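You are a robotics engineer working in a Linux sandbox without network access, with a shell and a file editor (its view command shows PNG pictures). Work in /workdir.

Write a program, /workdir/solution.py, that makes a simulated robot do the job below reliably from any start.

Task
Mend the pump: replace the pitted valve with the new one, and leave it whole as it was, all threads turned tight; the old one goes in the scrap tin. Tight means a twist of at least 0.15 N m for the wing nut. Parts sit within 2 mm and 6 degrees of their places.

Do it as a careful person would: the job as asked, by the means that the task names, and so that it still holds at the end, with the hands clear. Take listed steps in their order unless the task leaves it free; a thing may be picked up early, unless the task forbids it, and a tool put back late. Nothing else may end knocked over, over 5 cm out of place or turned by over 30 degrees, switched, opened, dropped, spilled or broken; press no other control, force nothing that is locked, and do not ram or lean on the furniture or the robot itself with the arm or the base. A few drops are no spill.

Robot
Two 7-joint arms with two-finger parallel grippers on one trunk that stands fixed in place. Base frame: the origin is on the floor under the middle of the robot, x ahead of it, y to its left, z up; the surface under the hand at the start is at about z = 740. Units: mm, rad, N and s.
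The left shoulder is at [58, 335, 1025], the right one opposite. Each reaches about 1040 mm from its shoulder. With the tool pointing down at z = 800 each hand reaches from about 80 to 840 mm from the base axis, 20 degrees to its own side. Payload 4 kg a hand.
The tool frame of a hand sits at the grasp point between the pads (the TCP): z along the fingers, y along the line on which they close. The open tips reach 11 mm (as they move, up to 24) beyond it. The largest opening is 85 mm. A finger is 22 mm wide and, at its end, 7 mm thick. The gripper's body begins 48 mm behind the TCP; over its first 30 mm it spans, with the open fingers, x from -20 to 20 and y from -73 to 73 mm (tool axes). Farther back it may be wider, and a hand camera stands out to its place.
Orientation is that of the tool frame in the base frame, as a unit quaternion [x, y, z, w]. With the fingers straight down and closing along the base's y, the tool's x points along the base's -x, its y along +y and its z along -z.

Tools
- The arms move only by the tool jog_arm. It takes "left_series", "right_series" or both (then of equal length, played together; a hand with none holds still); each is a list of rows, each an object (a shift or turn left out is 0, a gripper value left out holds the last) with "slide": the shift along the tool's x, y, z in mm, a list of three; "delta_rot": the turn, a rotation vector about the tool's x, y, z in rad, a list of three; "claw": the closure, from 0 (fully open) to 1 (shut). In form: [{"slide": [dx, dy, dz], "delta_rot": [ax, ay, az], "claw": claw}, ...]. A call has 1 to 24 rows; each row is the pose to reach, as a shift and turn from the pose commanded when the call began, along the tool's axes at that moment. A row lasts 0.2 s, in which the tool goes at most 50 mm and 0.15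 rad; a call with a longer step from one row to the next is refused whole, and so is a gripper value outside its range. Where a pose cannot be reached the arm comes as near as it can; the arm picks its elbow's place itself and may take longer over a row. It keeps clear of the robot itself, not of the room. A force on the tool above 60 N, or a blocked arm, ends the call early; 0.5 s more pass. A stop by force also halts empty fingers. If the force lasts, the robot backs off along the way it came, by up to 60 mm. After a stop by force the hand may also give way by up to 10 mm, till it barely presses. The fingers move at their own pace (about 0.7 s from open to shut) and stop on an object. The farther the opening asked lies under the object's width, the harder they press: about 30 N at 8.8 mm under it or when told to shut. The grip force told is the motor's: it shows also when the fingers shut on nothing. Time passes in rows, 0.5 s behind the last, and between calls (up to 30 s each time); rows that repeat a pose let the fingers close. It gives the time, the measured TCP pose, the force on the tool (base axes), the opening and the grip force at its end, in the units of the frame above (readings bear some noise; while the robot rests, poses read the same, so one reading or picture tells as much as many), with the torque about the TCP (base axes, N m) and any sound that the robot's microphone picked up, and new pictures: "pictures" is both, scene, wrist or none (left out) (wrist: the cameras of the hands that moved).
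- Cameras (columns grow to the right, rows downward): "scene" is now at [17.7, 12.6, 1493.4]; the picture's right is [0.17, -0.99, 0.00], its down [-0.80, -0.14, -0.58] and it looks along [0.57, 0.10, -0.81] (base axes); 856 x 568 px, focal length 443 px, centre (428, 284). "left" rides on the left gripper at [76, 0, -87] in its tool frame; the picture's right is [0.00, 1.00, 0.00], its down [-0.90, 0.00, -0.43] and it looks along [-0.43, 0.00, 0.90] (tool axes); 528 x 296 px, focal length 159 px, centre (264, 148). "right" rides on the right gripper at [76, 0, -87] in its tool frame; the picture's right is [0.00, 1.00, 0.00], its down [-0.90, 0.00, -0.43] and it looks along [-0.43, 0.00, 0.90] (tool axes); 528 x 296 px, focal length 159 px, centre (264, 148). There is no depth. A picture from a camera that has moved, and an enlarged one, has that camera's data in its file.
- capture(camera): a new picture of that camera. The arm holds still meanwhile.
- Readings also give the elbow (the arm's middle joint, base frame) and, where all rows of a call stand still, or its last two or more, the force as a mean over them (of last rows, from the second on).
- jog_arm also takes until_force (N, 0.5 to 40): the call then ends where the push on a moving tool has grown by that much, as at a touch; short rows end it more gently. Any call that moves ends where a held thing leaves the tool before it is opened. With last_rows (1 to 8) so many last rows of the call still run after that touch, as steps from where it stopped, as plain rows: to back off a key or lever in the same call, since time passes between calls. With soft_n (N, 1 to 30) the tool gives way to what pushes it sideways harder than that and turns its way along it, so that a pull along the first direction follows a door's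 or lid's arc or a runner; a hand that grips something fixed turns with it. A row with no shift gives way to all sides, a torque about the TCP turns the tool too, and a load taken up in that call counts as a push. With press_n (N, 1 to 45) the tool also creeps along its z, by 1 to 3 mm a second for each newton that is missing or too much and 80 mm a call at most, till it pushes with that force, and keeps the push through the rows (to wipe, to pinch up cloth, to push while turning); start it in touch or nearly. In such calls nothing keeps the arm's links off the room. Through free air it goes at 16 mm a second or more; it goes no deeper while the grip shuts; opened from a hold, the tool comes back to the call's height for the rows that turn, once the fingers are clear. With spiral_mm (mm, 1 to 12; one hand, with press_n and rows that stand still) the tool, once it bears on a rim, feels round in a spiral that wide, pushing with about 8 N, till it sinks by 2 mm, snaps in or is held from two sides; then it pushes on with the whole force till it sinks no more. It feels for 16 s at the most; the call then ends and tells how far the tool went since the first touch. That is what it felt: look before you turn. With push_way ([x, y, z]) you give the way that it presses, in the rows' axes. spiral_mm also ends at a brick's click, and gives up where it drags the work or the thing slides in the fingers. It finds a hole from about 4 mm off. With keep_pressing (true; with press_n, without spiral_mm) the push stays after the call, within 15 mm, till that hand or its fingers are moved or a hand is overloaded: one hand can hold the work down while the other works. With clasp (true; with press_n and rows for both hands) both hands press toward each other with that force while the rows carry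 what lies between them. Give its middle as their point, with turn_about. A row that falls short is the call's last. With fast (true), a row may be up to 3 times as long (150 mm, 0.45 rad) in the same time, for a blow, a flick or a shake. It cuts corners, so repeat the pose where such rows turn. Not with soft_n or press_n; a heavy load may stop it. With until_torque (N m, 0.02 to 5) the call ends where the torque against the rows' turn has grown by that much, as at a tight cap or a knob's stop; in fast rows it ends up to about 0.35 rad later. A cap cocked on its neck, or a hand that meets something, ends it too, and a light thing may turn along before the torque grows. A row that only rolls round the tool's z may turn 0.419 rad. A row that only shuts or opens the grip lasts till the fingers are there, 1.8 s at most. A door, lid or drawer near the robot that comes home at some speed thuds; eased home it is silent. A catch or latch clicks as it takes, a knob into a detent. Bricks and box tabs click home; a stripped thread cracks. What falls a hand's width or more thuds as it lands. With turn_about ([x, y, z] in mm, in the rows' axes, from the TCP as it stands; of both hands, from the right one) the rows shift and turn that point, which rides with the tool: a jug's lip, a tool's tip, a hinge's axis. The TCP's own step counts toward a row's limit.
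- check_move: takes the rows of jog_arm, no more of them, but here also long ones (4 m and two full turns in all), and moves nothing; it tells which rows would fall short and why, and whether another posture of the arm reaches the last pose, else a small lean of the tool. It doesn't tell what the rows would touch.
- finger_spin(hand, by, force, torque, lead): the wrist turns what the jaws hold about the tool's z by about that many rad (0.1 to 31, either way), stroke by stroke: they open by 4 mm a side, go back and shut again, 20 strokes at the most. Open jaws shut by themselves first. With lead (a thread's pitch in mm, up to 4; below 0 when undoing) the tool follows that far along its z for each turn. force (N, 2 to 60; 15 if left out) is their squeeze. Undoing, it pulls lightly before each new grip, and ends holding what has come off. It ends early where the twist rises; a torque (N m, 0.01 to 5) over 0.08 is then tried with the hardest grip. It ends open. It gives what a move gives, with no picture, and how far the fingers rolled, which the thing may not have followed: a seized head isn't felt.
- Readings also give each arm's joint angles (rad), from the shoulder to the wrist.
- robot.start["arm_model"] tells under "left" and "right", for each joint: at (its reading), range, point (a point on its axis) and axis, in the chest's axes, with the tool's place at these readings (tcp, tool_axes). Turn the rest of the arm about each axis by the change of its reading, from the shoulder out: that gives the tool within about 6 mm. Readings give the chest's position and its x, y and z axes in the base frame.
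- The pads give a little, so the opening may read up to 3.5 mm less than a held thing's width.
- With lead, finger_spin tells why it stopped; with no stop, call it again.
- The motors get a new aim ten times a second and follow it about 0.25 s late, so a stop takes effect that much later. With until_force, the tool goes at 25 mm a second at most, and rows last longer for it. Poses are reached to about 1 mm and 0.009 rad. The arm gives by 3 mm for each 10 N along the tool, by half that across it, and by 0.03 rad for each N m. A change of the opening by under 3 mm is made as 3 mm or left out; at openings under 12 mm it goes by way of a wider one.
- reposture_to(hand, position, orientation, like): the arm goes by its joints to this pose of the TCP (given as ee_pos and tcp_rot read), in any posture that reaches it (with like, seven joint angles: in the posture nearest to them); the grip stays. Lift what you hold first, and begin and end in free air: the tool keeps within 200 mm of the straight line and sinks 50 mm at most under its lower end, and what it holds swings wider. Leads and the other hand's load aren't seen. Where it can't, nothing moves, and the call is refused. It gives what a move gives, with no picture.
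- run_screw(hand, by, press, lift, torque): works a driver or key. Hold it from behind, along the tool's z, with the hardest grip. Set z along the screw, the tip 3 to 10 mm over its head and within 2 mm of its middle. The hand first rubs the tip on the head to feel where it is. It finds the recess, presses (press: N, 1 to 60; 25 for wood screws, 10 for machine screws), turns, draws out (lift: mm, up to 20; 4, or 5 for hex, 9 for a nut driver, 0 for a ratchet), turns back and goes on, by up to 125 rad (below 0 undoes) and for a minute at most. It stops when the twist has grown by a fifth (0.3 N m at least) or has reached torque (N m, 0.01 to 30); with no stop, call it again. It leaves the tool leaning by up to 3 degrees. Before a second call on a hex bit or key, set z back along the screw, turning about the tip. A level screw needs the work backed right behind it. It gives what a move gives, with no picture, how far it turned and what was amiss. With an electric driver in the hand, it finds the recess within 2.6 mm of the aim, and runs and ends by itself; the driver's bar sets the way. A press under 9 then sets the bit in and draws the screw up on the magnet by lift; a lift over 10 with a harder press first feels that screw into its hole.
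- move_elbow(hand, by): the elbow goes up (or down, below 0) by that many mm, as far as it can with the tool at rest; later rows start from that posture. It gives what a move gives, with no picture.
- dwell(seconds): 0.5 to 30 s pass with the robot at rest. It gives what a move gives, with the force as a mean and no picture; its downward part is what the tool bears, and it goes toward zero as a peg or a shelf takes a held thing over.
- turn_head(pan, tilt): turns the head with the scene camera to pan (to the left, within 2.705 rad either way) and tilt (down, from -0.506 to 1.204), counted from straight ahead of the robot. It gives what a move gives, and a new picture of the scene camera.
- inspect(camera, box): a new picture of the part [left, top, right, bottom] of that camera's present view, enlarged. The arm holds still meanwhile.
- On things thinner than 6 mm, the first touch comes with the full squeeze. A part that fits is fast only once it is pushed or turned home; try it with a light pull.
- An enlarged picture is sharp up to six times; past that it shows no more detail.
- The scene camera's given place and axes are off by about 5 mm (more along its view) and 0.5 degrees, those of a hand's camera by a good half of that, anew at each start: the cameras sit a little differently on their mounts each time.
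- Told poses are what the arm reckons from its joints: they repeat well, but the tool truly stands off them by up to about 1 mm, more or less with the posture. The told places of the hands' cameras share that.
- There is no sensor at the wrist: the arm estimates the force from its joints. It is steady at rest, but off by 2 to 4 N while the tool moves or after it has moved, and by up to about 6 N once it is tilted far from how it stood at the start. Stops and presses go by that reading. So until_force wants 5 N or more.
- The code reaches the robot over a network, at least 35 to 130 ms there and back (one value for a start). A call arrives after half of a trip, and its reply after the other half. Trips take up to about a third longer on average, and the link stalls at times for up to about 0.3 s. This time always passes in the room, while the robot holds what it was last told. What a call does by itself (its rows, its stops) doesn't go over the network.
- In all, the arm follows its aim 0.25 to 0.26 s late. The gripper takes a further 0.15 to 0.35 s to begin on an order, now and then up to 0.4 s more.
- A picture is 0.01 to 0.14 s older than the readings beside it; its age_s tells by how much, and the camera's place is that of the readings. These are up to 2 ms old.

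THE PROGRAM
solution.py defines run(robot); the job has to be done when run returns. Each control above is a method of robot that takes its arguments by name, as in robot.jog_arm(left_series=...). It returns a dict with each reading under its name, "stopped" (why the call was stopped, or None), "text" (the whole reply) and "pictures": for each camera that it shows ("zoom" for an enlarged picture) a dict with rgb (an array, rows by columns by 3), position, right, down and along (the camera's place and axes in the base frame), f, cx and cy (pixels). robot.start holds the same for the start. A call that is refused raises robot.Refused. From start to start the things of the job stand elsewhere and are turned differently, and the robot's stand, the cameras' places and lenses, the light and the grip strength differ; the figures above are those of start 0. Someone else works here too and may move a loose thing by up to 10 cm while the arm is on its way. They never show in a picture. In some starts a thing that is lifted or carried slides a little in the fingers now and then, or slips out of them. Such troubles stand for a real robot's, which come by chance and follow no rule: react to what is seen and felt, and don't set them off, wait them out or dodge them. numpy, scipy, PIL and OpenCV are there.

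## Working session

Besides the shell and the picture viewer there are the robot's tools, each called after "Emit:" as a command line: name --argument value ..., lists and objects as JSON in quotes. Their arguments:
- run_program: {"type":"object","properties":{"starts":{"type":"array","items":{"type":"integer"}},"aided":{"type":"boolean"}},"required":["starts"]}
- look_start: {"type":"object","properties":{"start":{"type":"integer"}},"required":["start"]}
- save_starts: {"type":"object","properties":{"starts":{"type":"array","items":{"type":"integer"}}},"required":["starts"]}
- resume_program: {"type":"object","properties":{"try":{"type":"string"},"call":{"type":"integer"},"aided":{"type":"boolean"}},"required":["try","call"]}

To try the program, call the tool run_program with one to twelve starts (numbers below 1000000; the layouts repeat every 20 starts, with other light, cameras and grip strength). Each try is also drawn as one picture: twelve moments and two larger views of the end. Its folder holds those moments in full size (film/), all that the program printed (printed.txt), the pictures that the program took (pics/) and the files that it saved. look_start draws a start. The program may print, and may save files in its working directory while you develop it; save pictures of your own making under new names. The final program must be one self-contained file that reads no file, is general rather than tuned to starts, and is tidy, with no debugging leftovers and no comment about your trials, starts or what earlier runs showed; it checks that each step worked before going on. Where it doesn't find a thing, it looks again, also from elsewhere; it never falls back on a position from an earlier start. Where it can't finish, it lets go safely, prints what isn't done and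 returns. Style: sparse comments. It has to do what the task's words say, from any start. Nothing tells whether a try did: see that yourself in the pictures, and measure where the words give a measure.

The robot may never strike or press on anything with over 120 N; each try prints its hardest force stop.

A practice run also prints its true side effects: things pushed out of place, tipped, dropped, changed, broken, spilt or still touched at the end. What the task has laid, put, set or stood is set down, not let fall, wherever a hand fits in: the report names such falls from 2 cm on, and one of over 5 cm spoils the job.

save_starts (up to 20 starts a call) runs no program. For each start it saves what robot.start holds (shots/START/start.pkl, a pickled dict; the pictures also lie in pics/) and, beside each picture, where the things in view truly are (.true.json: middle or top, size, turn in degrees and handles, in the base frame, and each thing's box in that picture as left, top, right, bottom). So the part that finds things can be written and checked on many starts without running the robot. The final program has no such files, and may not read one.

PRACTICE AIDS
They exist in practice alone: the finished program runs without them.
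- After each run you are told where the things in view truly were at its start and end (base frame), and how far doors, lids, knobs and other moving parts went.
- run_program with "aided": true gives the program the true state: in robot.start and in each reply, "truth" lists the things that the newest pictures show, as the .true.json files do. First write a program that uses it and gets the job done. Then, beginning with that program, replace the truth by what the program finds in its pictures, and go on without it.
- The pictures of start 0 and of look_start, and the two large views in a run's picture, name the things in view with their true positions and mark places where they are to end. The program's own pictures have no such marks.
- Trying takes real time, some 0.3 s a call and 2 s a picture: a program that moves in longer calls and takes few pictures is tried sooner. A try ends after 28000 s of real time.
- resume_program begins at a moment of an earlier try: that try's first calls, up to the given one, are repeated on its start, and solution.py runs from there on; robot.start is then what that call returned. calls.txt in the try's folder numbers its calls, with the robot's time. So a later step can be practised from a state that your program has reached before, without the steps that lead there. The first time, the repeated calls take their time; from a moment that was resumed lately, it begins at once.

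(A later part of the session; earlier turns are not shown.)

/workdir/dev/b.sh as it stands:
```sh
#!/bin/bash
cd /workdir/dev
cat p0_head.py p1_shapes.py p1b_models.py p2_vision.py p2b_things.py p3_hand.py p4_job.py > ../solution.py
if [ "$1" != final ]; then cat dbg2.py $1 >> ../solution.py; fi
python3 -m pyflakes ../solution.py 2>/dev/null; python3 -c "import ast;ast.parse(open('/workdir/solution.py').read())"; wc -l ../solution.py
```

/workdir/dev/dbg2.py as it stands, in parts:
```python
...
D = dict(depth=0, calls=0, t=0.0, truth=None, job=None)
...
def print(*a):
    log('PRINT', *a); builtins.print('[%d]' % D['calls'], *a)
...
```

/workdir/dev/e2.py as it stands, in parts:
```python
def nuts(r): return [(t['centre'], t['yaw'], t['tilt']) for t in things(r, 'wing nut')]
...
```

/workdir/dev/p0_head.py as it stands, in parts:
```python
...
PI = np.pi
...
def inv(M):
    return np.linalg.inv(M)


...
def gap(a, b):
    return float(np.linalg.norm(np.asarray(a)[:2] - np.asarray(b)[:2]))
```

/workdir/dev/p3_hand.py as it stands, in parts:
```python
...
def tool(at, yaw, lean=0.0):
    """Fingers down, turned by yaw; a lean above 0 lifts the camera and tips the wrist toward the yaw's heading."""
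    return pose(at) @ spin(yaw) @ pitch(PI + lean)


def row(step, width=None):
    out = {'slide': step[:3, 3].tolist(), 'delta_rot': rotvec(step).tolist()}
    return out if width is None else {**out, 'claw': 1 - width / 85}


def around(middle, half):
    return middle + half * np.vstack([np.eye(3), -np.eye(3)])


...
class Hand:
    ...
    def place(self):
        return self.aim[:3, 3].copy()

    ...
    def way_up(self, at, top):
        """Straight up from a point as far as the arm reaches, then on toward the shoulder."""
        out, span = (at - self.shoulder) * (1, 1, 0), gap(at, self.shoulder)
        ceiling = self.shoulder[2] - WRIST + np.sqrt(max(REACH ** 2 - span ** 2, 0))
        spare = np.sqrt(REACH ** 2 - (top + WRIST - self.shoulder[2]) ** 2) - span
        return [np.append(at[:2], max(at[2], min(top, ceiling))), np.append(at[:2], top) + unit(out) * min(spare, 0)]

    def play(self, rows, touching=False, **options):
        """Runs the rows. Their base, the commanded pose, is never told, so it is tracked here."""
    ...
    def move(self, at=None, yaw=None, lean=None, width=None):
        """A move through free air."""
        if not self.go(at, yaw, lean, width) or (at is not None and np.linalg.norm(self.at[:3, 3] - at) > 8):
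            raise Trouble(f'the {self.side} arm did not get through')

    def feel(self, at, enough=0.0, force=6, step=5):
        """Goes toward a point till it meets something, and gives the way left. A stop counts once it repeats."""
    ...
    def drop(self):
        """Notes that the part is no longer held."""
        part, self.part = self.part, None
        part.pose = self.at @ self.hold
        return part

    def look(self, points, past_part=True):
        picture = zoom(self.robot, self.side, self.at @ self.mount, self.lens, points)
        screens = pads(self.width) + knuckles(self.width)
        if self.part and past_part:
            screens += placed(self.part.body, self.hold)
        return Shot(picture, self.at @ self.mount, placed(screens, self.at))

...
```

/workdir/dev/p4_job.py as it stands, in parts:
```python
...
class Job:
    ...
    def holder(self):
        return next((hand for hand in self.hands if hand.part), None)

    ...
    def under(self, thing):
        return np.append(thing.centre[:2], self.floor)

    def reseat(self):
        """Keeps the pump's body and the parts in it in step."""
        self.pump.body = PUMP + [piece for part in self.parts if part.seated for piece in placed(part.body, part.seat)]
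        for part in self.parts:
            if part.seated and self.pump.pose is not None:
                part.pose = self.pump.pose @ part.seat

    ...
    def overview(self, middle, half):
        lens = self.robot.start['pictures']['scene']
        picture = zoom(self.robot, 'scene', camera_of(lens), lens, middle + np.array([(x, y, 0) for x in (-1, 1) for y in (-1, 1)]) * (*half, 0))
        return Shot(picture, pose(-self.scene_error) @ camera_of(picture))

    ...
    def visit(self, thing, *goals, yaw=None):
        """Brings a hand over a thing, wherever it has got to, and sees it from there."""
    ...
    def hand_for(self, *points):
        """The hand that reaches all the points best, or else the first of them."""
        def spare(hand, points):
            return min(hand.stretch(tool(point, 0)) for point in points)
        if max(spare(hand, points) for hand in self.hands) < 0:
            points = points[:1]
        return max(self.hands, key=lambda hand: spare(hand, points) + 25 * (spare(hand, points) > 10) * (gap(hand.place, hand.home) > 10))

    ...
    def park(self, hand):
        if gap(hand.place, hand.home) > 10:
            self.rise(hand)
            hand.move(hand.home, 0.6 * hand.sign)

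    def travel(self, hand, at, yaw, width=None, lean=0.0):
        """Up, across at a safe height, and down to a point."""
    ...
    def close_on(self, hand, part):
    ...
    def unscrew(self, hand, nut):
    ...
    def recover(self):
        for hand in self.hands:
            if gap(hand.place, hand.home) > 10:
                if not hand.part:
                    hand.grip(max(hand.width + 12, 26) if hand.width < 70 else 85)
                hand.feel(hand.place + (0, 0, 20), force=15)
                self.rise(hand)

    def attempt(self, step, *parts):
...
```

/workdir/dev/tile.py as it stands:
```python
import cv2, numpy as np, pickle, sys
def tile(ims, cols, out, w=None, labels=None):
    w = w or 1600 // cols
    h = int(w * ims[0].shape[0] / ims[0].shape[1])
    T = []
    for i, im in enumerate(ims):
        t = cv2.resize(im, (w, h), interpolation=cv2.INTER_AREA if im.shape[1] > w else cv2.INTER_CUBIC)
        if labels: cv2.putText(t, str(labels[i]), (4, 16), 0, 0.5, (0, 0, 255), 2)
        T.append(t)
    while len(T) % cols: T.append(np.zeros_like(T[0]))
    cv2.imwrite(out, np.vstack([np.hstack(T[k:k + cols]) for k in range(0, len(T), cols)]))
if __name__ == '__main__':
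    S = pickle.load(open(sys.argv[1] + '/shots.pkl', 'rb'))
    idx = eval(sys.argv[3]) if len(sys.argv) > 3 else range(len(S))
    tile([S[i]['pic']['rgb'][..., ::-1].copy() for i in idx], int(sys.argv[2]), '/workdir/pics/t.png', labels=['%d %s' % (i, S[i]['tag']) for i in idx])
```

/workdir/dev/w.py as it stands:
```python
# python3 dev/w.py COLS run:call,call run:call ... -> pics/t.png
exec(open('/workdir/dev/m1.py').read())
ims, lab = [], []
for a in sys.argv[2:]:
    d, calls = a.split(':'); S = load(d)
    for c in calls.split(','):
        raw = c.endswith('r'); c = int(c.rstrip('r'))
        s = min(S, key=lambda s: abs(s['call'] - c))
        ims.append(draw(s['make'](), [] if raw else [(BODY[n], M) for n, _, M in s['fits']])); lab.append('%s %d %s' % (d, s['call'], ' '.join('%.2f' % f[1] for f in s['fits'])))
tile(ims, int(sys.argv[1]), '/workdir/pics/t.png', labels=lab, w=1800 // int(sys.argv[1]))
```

View /workdir/runs/025_start54/film.png

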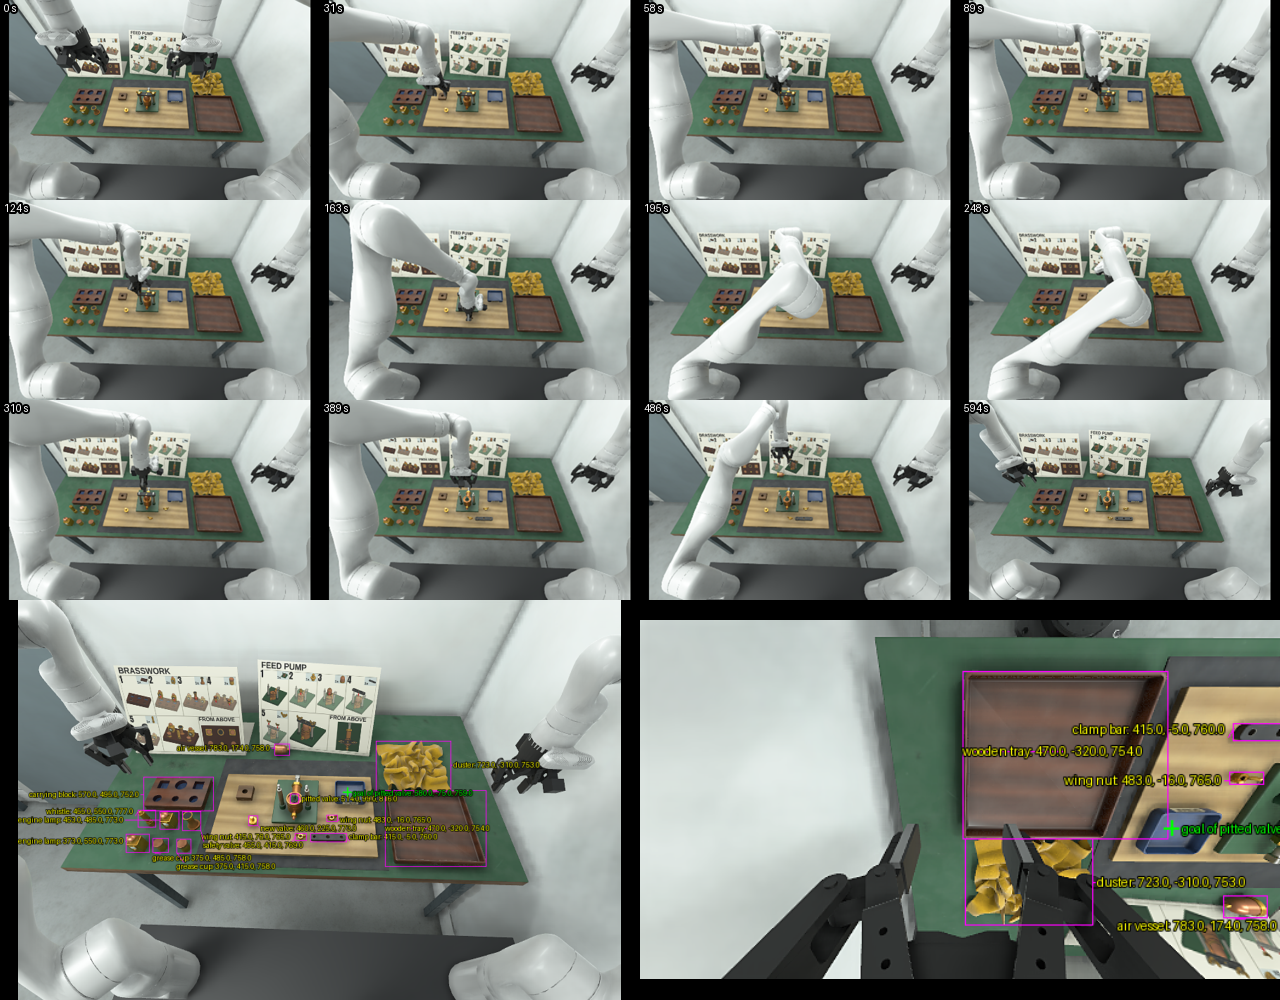

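```bash
cd /workdir; cat dev/m1.py; python3 dev/w.py 3 025_start54:160r,162r,167r,189r,158r,156r; for s in 40 42 44 45 48 49 50 51 52 53 54 57; do echo "== $s: $(grep '\* hold' runs/025_start$s/log.txt | sed -E 's/.*hold (left |right )?([a-z ]*) (True|False) ([0-9.]*) (\[[^]]*\]) -> (\[[^]]*\]) pitch ([-0-9.]*).*/\2|\4|\5|\6|\7/' | python3 -c "
import sys,numpy as np
for l in sys.stdin:
    n,s,a,b,p=l.strip().split('|'); a,b=[np.array(x[1:-1].split(),float) for x in (a,b)]; d=b-a
    print('%s %s(%.0f,%.0f,%.0f)'%(n.split()[-1][:3],s[1:],d[0],d[2],float(p)),end=' ')
")"; done
```

```text
import sys, pickle, glob, json, time
sys.path.insert(0, '/workdir/dev')
exec(''.join(open('/workdir/dev/%s.py' % n).read() for n in ('p0_head', 'p1_shapes', 'p1b_models', 'p2_vision', 'p2b_things', 'p3_hand', 'p4_job')))
from tile import tile
np.set_printoptions(suppress=True, precision=2, linewidth=200)
BODY = {'left wing nut': NUT, 'right wing nut': NUT, 'clamp bar': BAR, 'air vessel': VESSEL, 'pitted valve': VALVE, 'new valve': VALVE, 'pump': PUMP, 'scrap tin': TIN}
def load(d):
    out = []
    for s in pickle.load(open('/workdir/runs/' + d.split('/')[-1] + '/shots.pkl', 'rb')):
        scr = placed(pads(s['w']) + knuckles(s['w']), s['at']) if 'at' in s else []
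        s['pic'] = dict(rgb=cv2.imdecode(s['png'], 1), f=s['f'], cx=s['centre'][0] + .5, cy=s['centre'][1] + .5)
        s['make'] = lambda s=s, scr=scr: Shot(s['pic'], s['camera'], scr)
        out.append(s)
    return out
def by_call(d, c): return min(load(d), key=lambda s: abs(s['call'] - c))
def draw(shot, items, k=2, others=()):
    im = cv2.resize(shot.rgb[..., ::-1].copy(), None, fx=k, fy=k, interpolation=cv2.INTER_CUBIC)
    for i, (body, M) in enumerate(items):
        if np.allclose(M, HERE): continue
        P, uv, n = shot.outline(body, M, others, spacing=4)
        for u, v in (uv + 0.5) * k - 0.5:
            cv2.circle(im, (int(round(u * 16)), int(round(v * 16))), 16, [(255, 0, 0), (0, 0, 255), (255, 0, 255), (255, 255, 0)][i % 4], -1, cv2.LINE_AA, 4)
    return im
== 40: nut .71(-0,-1,0) nut .71(0,0,0) bar .84(-0,2,1) ves .65(-0,0,0) val .70(0,0,-0) val .76(0,0,0) ves .70(0,0,-0) bar .82(-0,1,0) nut .67(0,-1,0) nut .66(0,-0,0) 
== 42: nut .70(0,0,-0) nut .68(1,-0,-0) bar .86(-0,-0,-0) ves .67(-0,0,-0) val .74(-0,0,-0) val .75(0,-0,-0) ves .68(0,0,0) bar .84(-0,0,-0) nut .71(0,-1,-0) nut .71(-0,-1,-0) 
== 44: nut .71(0,-1,0) nut .70(-0,0,0) bar .83(0,-0,0) ves .70(-0,-0,0) val .76(-0,0,-0) val .78(0,-0,0) ves .70(-0,-0,-0) bar .82(-0,0,-0) nut .72(0,-0,0) nut .70(-0,-0,0) 
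== 45: nut .70(0,-0,0) nut .71(1,-0,-0) bar .81(0,-0,-0) ves .64(-1,1,-0) val .71(-1,0,0) val .74(-0,-1,0) ves .65(-0,0,-0) bar .79(-0,0,-0) nut .68(0,-1,0) nut .70(0,-1,0) 
== 48: nut .71(0,1,0) nut .74(-0,0,0) bar .89(-0,0,0) ves .67(-0,0,0) val .59(-0,0,0) val .67(-0,0,0) val .75(0,-0,0) ves .68(0,-0,0) bar .82(0,0,-0) nut .69(0,-1,-0) nut .69(0,2,0) 
== 49: nut .71(1,-0,-0) nut .71(1,0,0) bar .91(-0,0,-0) ves .66(-0,0,-0) val .74(-0,0,-0) val .77(-0,-0,-0) ves .69(-0,-0,-0) bar .84(-0,0,0) nut .68(0,-1,-0) nut .70(0,-1,-0) 
== 50: nut .69(0,-0,-0) nut .68(1,-0,0) bar .86(0,-0,0) ves .67(-0,0,-0) val .70(-0,0,-0) val .77(0,-0,-0) ves .70(-0,-0,0) bar .82(-1,1,-0) nut .69(0,-1,-0) nut .69(0,-1,0) 
== 51: nut .69(-0,2,-0) nut .69(1,-0,0) bar .86(-0,0,0) ves .67(-0,0,-0) val .74(0,1,0) val .78(0,-0,0) ves .68(0,-0,0) bar .85(-1,0,-0) nut .71(1,-1,-0) nut .71(0,-0,0) 
== 52: nut .70(0,-1,0) nut .73(1,0,0) bar .89(0,-0,0) ves .67(-0,0,-0) val .73(-0,0,-0) val .77(0,0,0) ves .70(-0,0,0) bar .82(-0,0,-0) nut .69(0,-1,-0) nut .70(0,-1,-0) 
== 53: nut .65(0,-1,-0) nut .66(0,-1,0) bar .86(-0,0,0) ves .63(-0,0,-0) val .69(-0,0,0) val .69(-0,1,0) ves .64(-0,-0,0) bar .78(-0,0,-0) nut .65(0,-1,0) nut .64(1,-1,0) 
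== 54: nut .68(1,2,-0) nut .71(1,-1,-0) bar .88(-0,0,0) 
== 57: nut .69(1,0,0) nut .69(0,-0,0) bar .86(0,0,-0) ves .67(-0,0,0) val .72(-0,0,0) val .75(0,-0,0) ves .66(0,0,0) bar .81(0,0,0) nut .69(1,-1,-0) nut .68(1,-1,-0) 
```

```bash
cd /workdir; awk '$1>=305 && $1<=320' runs/025_start45/log.txt | cut -c1-200 | sed 's/ q [-0-9. ]* e[0-9]*//'; echo; awk '$1>=243 && $1<=256' runs/025_start57/log.txt | cut -c1-200 | sed 's/ q [-0-9. ]* e[0-9]*//'
```

```text
 305  591.5   . r 2 [564.9 -60.4 940.6] y-4.25 w 43.5 F [-0.2, 0.0, -0.4] M -0.07 
 305  591.5  screw_on right wing nut
 305  591.5   start_thread right wing nut
 305  591.5    bring right wing nut pump 185
 305  591.5     take right wing nut [ 565.6 -100.   940.3]
 305  591.5      visit right wing nut [ 565.6 -100.   940.3]
 306  596.4       . r 22 [ 499.4 -116.7  940.5] y-1.41 w 43.5 F [0.4, 0.2, 0.9] M 0.08 
 307  599.2       . r 11 [ 466.9 -144.7  940.8] y0.00 w 43.5 F [1.2, 0.8, 0.1] M 0.02 
 307  599.2       see right right wing nut 15
 308  599.2        * follow right wing nut 0.68 [ 465.4 -143.4  754.6] h-1.51 t0.2 err [-0.6  0.6 -0.5] tyaw -87.0 ttilt 0 cpu 0.1
 308  599.2        -> True
 308  599.2      close_on right right wing nut
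 309  602.9       . r move_elbow [ 466.7 -144.5  940.6] y0.01 w 43.5 F [-0.1, -0.3, 0.2] M -0.07  right hand out of reach, approached as far as the arm can: row 1
 310  605.8       . r 12 [ 465.8 -144.1  940.1] y-1.52 w 29.4 F [-0.4, -0.7, 0.8] M 0.0 
 311  607.0       . r 3 [ 465.9 -144.   840.1] y-1.51 w 29.4 F [-1.7, 0.2, 0.2] M 0.05 
 311  607.0       see right right wing nut
 312  607.0        * follow right wing nut 0.70 [ 466.2 -144.2  755. ] h-1.51 t0.2 err [ 0.2 -0.2 -0.1] tyaw -87.0 ttilt 0 cpu 0.1
 312  607.0        -> True
 313  608.0       . r 1 [ 465.7 -143.9  840.2] y-1.51 w 29.4 F [-0.9, 0.3, 0.2] M 0.07 
 314  610.9       . r 12 [ 465.9 -144.1  781.4] y-1.51 w 29.4 F [-0.6, -1.1, 1.7] M 0.18 
 315  612.1       . r 1 [ 465.9 -144.1  781.3] y-1.51 w 0.0 F [-0.6, -1.3, 1.6] M 0.16 
 315  612.1  PRINT the fingers did not close on the right wing nut; trying again
 315  612.1  recover
 316  613.5   . r 1 [ 465.9 -144.1  781.3] y-1.51 w 25.9 F [-0.6, -1.2, 1.7] M 0.17 
 317  615.0   . r 5 [ 466.2 -144.4  801.1] y-1.51 w 25.9 F [-1.6, -0.6, 0.2] M -0.1 
 318  617.1   . r 4 [ 466.6 -144.4  939.5] y-1.51 w 25.9 F [-0.3, -0.4, 0.7] M 0.01 
 318  617.1  screw_on right wing nut
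 318  617.1   start_thread right wing nut
 318  617.1    bring right wing nut pump 185
 318  617.1     take right wing nut [ 565.6 -100.   940.3]
 318  617.1      visit right wing nut [ 565.6 -100.   940.3]
 319  620.1       . r 12 [ 466.2 -144.   939.5] y0.00 w 44.2 F [-0.4, -0.6, -0.5] M 0.05 
 319  620.1       see right right wing nut 15
 320  620.1        * follow right wing nut 0.00 [ 465.7 -144.2  755. ] h-1.51 t0.2 err [20.7 94.7 -0.1] tyaw -100.0 ttilt 0 cpu 0.1
 320  620.1        * match right wing nut 0.00 [0. 0. 0.] h0.00 t0.0 err [-445.  239. -755.] tyaw -100.0 ttilt 0 cpu 0.7
 320  620.1        -> False
 320  620.1       scan right wing nut [ 466.2 -144.2  755.3]

 243  441.5       . r 1 [ 514.4 -101.3  939.3] y-1.57 w 39.6 F [0.7, 1.9, -1.0] M 0.04 
 244  444.7       . r 13 [414.4 -73.5 939.1] y0.00 w 43.6 F [-0.4, 1.1, -0.1] M -0.04 
 244  444.7       see right left wing nut 15
 245  444.7        * follow left wing nut 0.69 [415.  -73.3 755. ] h-1.73 t0.5 err [ 0.  -0.2 -0.1] tyaw -99.0 ttilt 0 cpu 0.1
 245  444.7        -> True
 245  444.7      close_on right left wing nut
 246  448.2       . r 14 [414.9 -73.1 940. ] y-1.73 w 29.6 F [-0.4, 2.2, -0.9] M -0.02 
 247  449.4       . r 3 [414.8 -72.7 839.7] y-1.73 w 29.6 F [0.1, 1.1, -0.9] M 0.03 
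 247  449.4       see right left wing nut
 248  449.4        * follow left wing nut 0.69 [414.1 -73.2 754.9] h-1.73 t0.5 err [-0.8 -0.2 -0.1] tyaw -99.0 ttilt 0 cpu 0.1
 248  449.4        -> True
 249  450.3       . r 1 [414.5 -73.2 839.4] y-1.73 w 29.6 F [0.4, 0.6, -0.8] M 0.06 
 250  453.2       . r 12 [414.5 -73.2 780.7] y-1.73 w 29.6 F [0.3, 2.0, -0.2] M -0.04 
 251  454.4       . r 1 [414.3 -73.1 781.4] y-1.73 w 0.0 F [0.3, 1.1, -0.5] M 0.07 
 251  454.4  PRINT the fingers did not close on the left wing nut; trying again
 251  454.4  recover
 252  455.5   . r 1 [414.3 -73.1 781.4] y-1.73 w 26.0 F [0.2, 1.0, -0.4] M 0.07 
 253  457.1   . r 5 [413.9 -73.3 801.6] y-1.73 w 26.0 F [0.8, 1.5, -0.9] M -0.02 
 254  458.6   . r 4 [414.  -73.1 940.4] y-1.73 w 26.0 F [0.8, 1.2, -0.7] M 0.05 
 254  458.6  screw_on left wing nut
 254  458.6   start_thread left wing nut
 254  458.6    bring left wing nut pump 185
 254  458.6     take left wing nut [ 514.9 -100.7  939.7]
 254  458.6      visit left wing nut [ 514.9 -100.7  939.7]
 255  461.9       . r 14 [414.4 -73.7 939.1] y0.01 w 44.0 F [-0.2, 0.8, 0.3] M -0.02 
 255  461.9       see right left wing nut 15
 256  461.9        * follow left wing nut 0.00 [414.  -73.6 754.9] h-1.72 t0.5 err [ 4.1 58.5 -0.2] tyaw -95.0 ttilt 0 cpu 0.1
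 256  461.9        * match left wing nut 0.00 [397.8 -98.7 761.9] h-0.05 t84.3 err [-2.4 32.8 -2.1] tyaw -95.0 ttilt 0 cpu 0.7
 256  461.9        -> False
 256  461.9       scan left wing nut [414.2 -73.2 754.7]
```

View /workdir/pics/t.png

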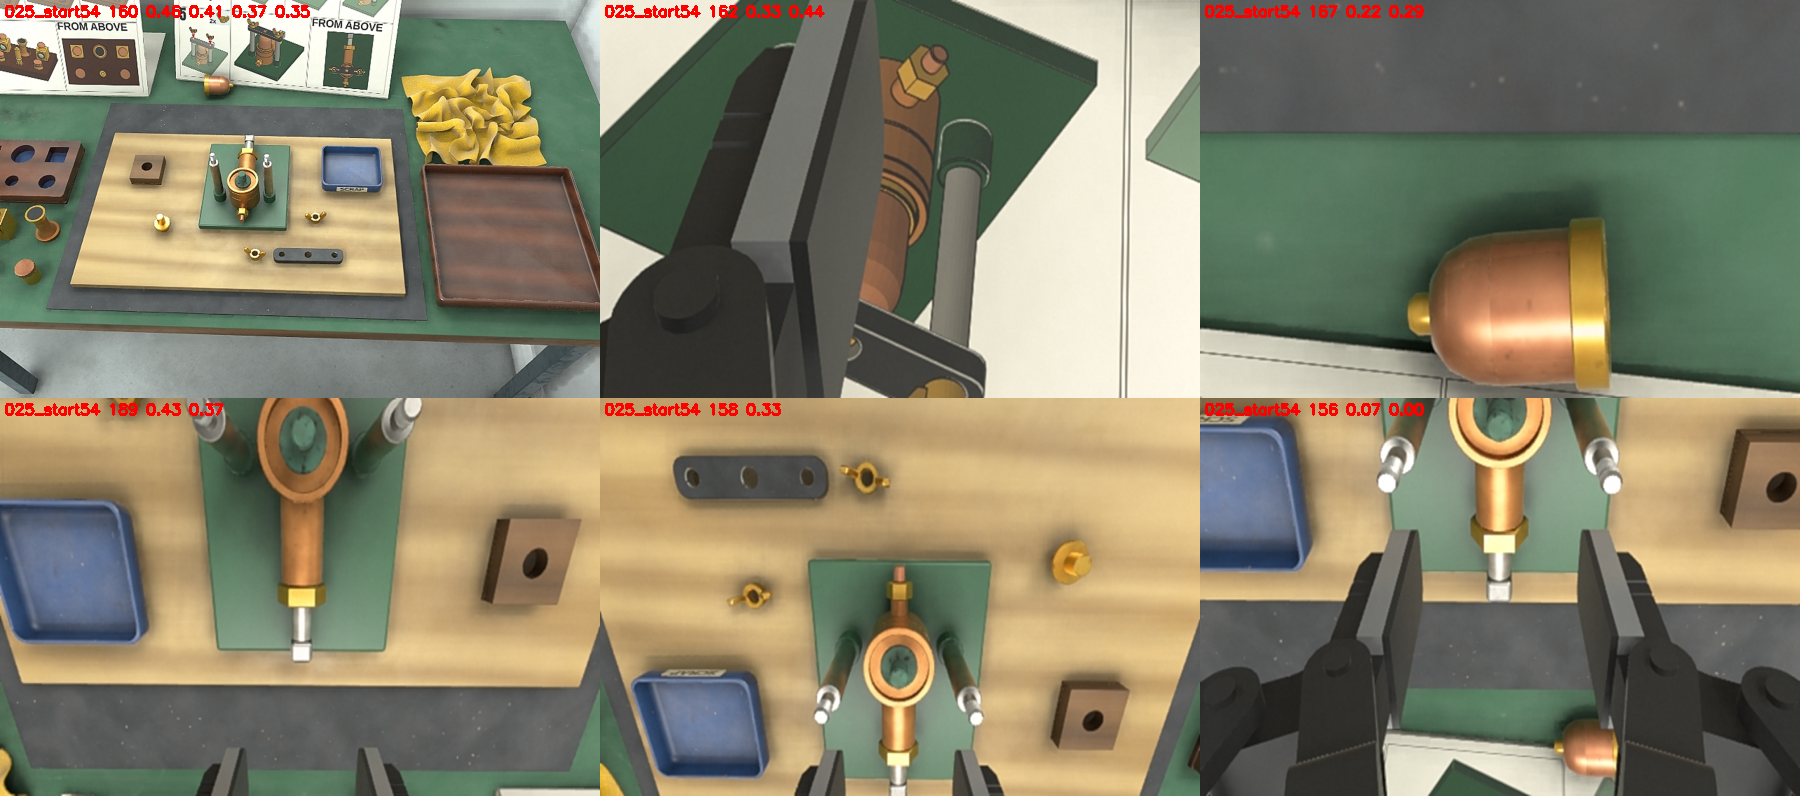

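```bash
cd /workdir
cat > dev/x5.py <<'E'
def experiment(robot):
    job = Job(robot)
    rng = np.random.default_rng(int(abs(sum(robot.start['left_ee_pos']) * 10 + sum(robot.start['right_ee_pos']) * 10)))
    job.attempt(job.survey)
    mid = job.under(job.pump)
    def wide(tag, **kw):
        for hand in job.hands: job.park(hand)
        shot = job.overview(mid + (20, 0, 0), (300, 520)); shot.rec.update(tag=tag, **kw)
        shot.rec['known'] = [(t.name, t.pose, getattr(t, 'seated', None)) for t in job.parts + [job.pump, job.tin]]
    wide('first')
    taken = []
    for part in job.nuts + [job.bar, job.vessel, job.old, job.new]:
        try:
            hand = job.visit(job.pump if part.seated else part)
            if part in job.nuts: job.unscrew(hand, part)
            else: job.close_on(hand, part)
            hand.feel(hand.place + (0, 0, 25), force=15)
            mode = rng.choice(3, p=[0.5, 0.25, 0.25])
            top = np.append(hand.place[:2], 940)
            goal = top
            if mode:
                hand.move(top)
                a = rng.uniform(0, 2 * PI)
                goal = top + np.array([-abs(np.cos(a)), np.sin(a), 0]) * (50 if mode == 1 else 140)
                if part is job.new: goal = np.append(mid[:2] + rng.normal(0, 15, 2), 940)
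            n = 5
            rows = [row(inv(hand.aim) @ tool(hand.place + (goal - hand.place) * (k + 1) / n, hand.yaw), part.grasp.opening if k >= (3 if part is job.new and mode else 1) else None) for k in range(n)]
            hand.drop()
            hand.play(rows)
            robot.dwell(seconds=3)
            near = job.under(part)
            part.pose = None
            job.reseat()
            wide('after', part=part.name, near=near, mode=mode)
            key = part.name.replace('left ', '').replace('right ', '')
            T = [t for t in D['truth'] if t['name'] == key and all(gap(t['centre'], p) > 8 for p in taken)
                 and not (part is job.nuts[0] and gap(t['centre'], job.nuts[1].centre) < 4 and t['centre'][2] > 870)]
            c = np.array(T[0]['centre']) if T else mid + (30, 0, 20)
            if key == 'wing nut': taken.append(c)
            builtins.print('DROP', part.name, mode, c - mid if T else 'unseen', T and (T[0].get('yaw'), T[0].get('tilt')))
            over = np.append(np.minimum(c[:2], (mid[0] + 170, 9e9)) + rng.normal(0, 10, 2), 940)
            hand = job.hand_for(over)
            job.travel(hand, hand.way_up(over, 940)[1], 0.0, 70)
            for tag, half in (('near', 45), ('wide', 130)):
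                hand.look(around(c + rng.normal(0, 5, 3), half)).rec.update(tag=tag, part=part.name, c=c)
            job.travel(hand, hand.way_up(over, 940)[1], hand.across, 70) if c[0] < mid[0] + 120 else None
            hand.look(around(c + rng.normal(0, 5, 3), 45)).rec.update(tag='side', part=part.name, c=c)
        except Trouble as e:
            builtins.print('TROUBLE', part.name, e)
            if job.holder: job.holder.drop()
            job.recover()
            part.seated, part.pose = False, None
E
dev/b.sh x5.py
```

```text
1432 ../solution.py
```

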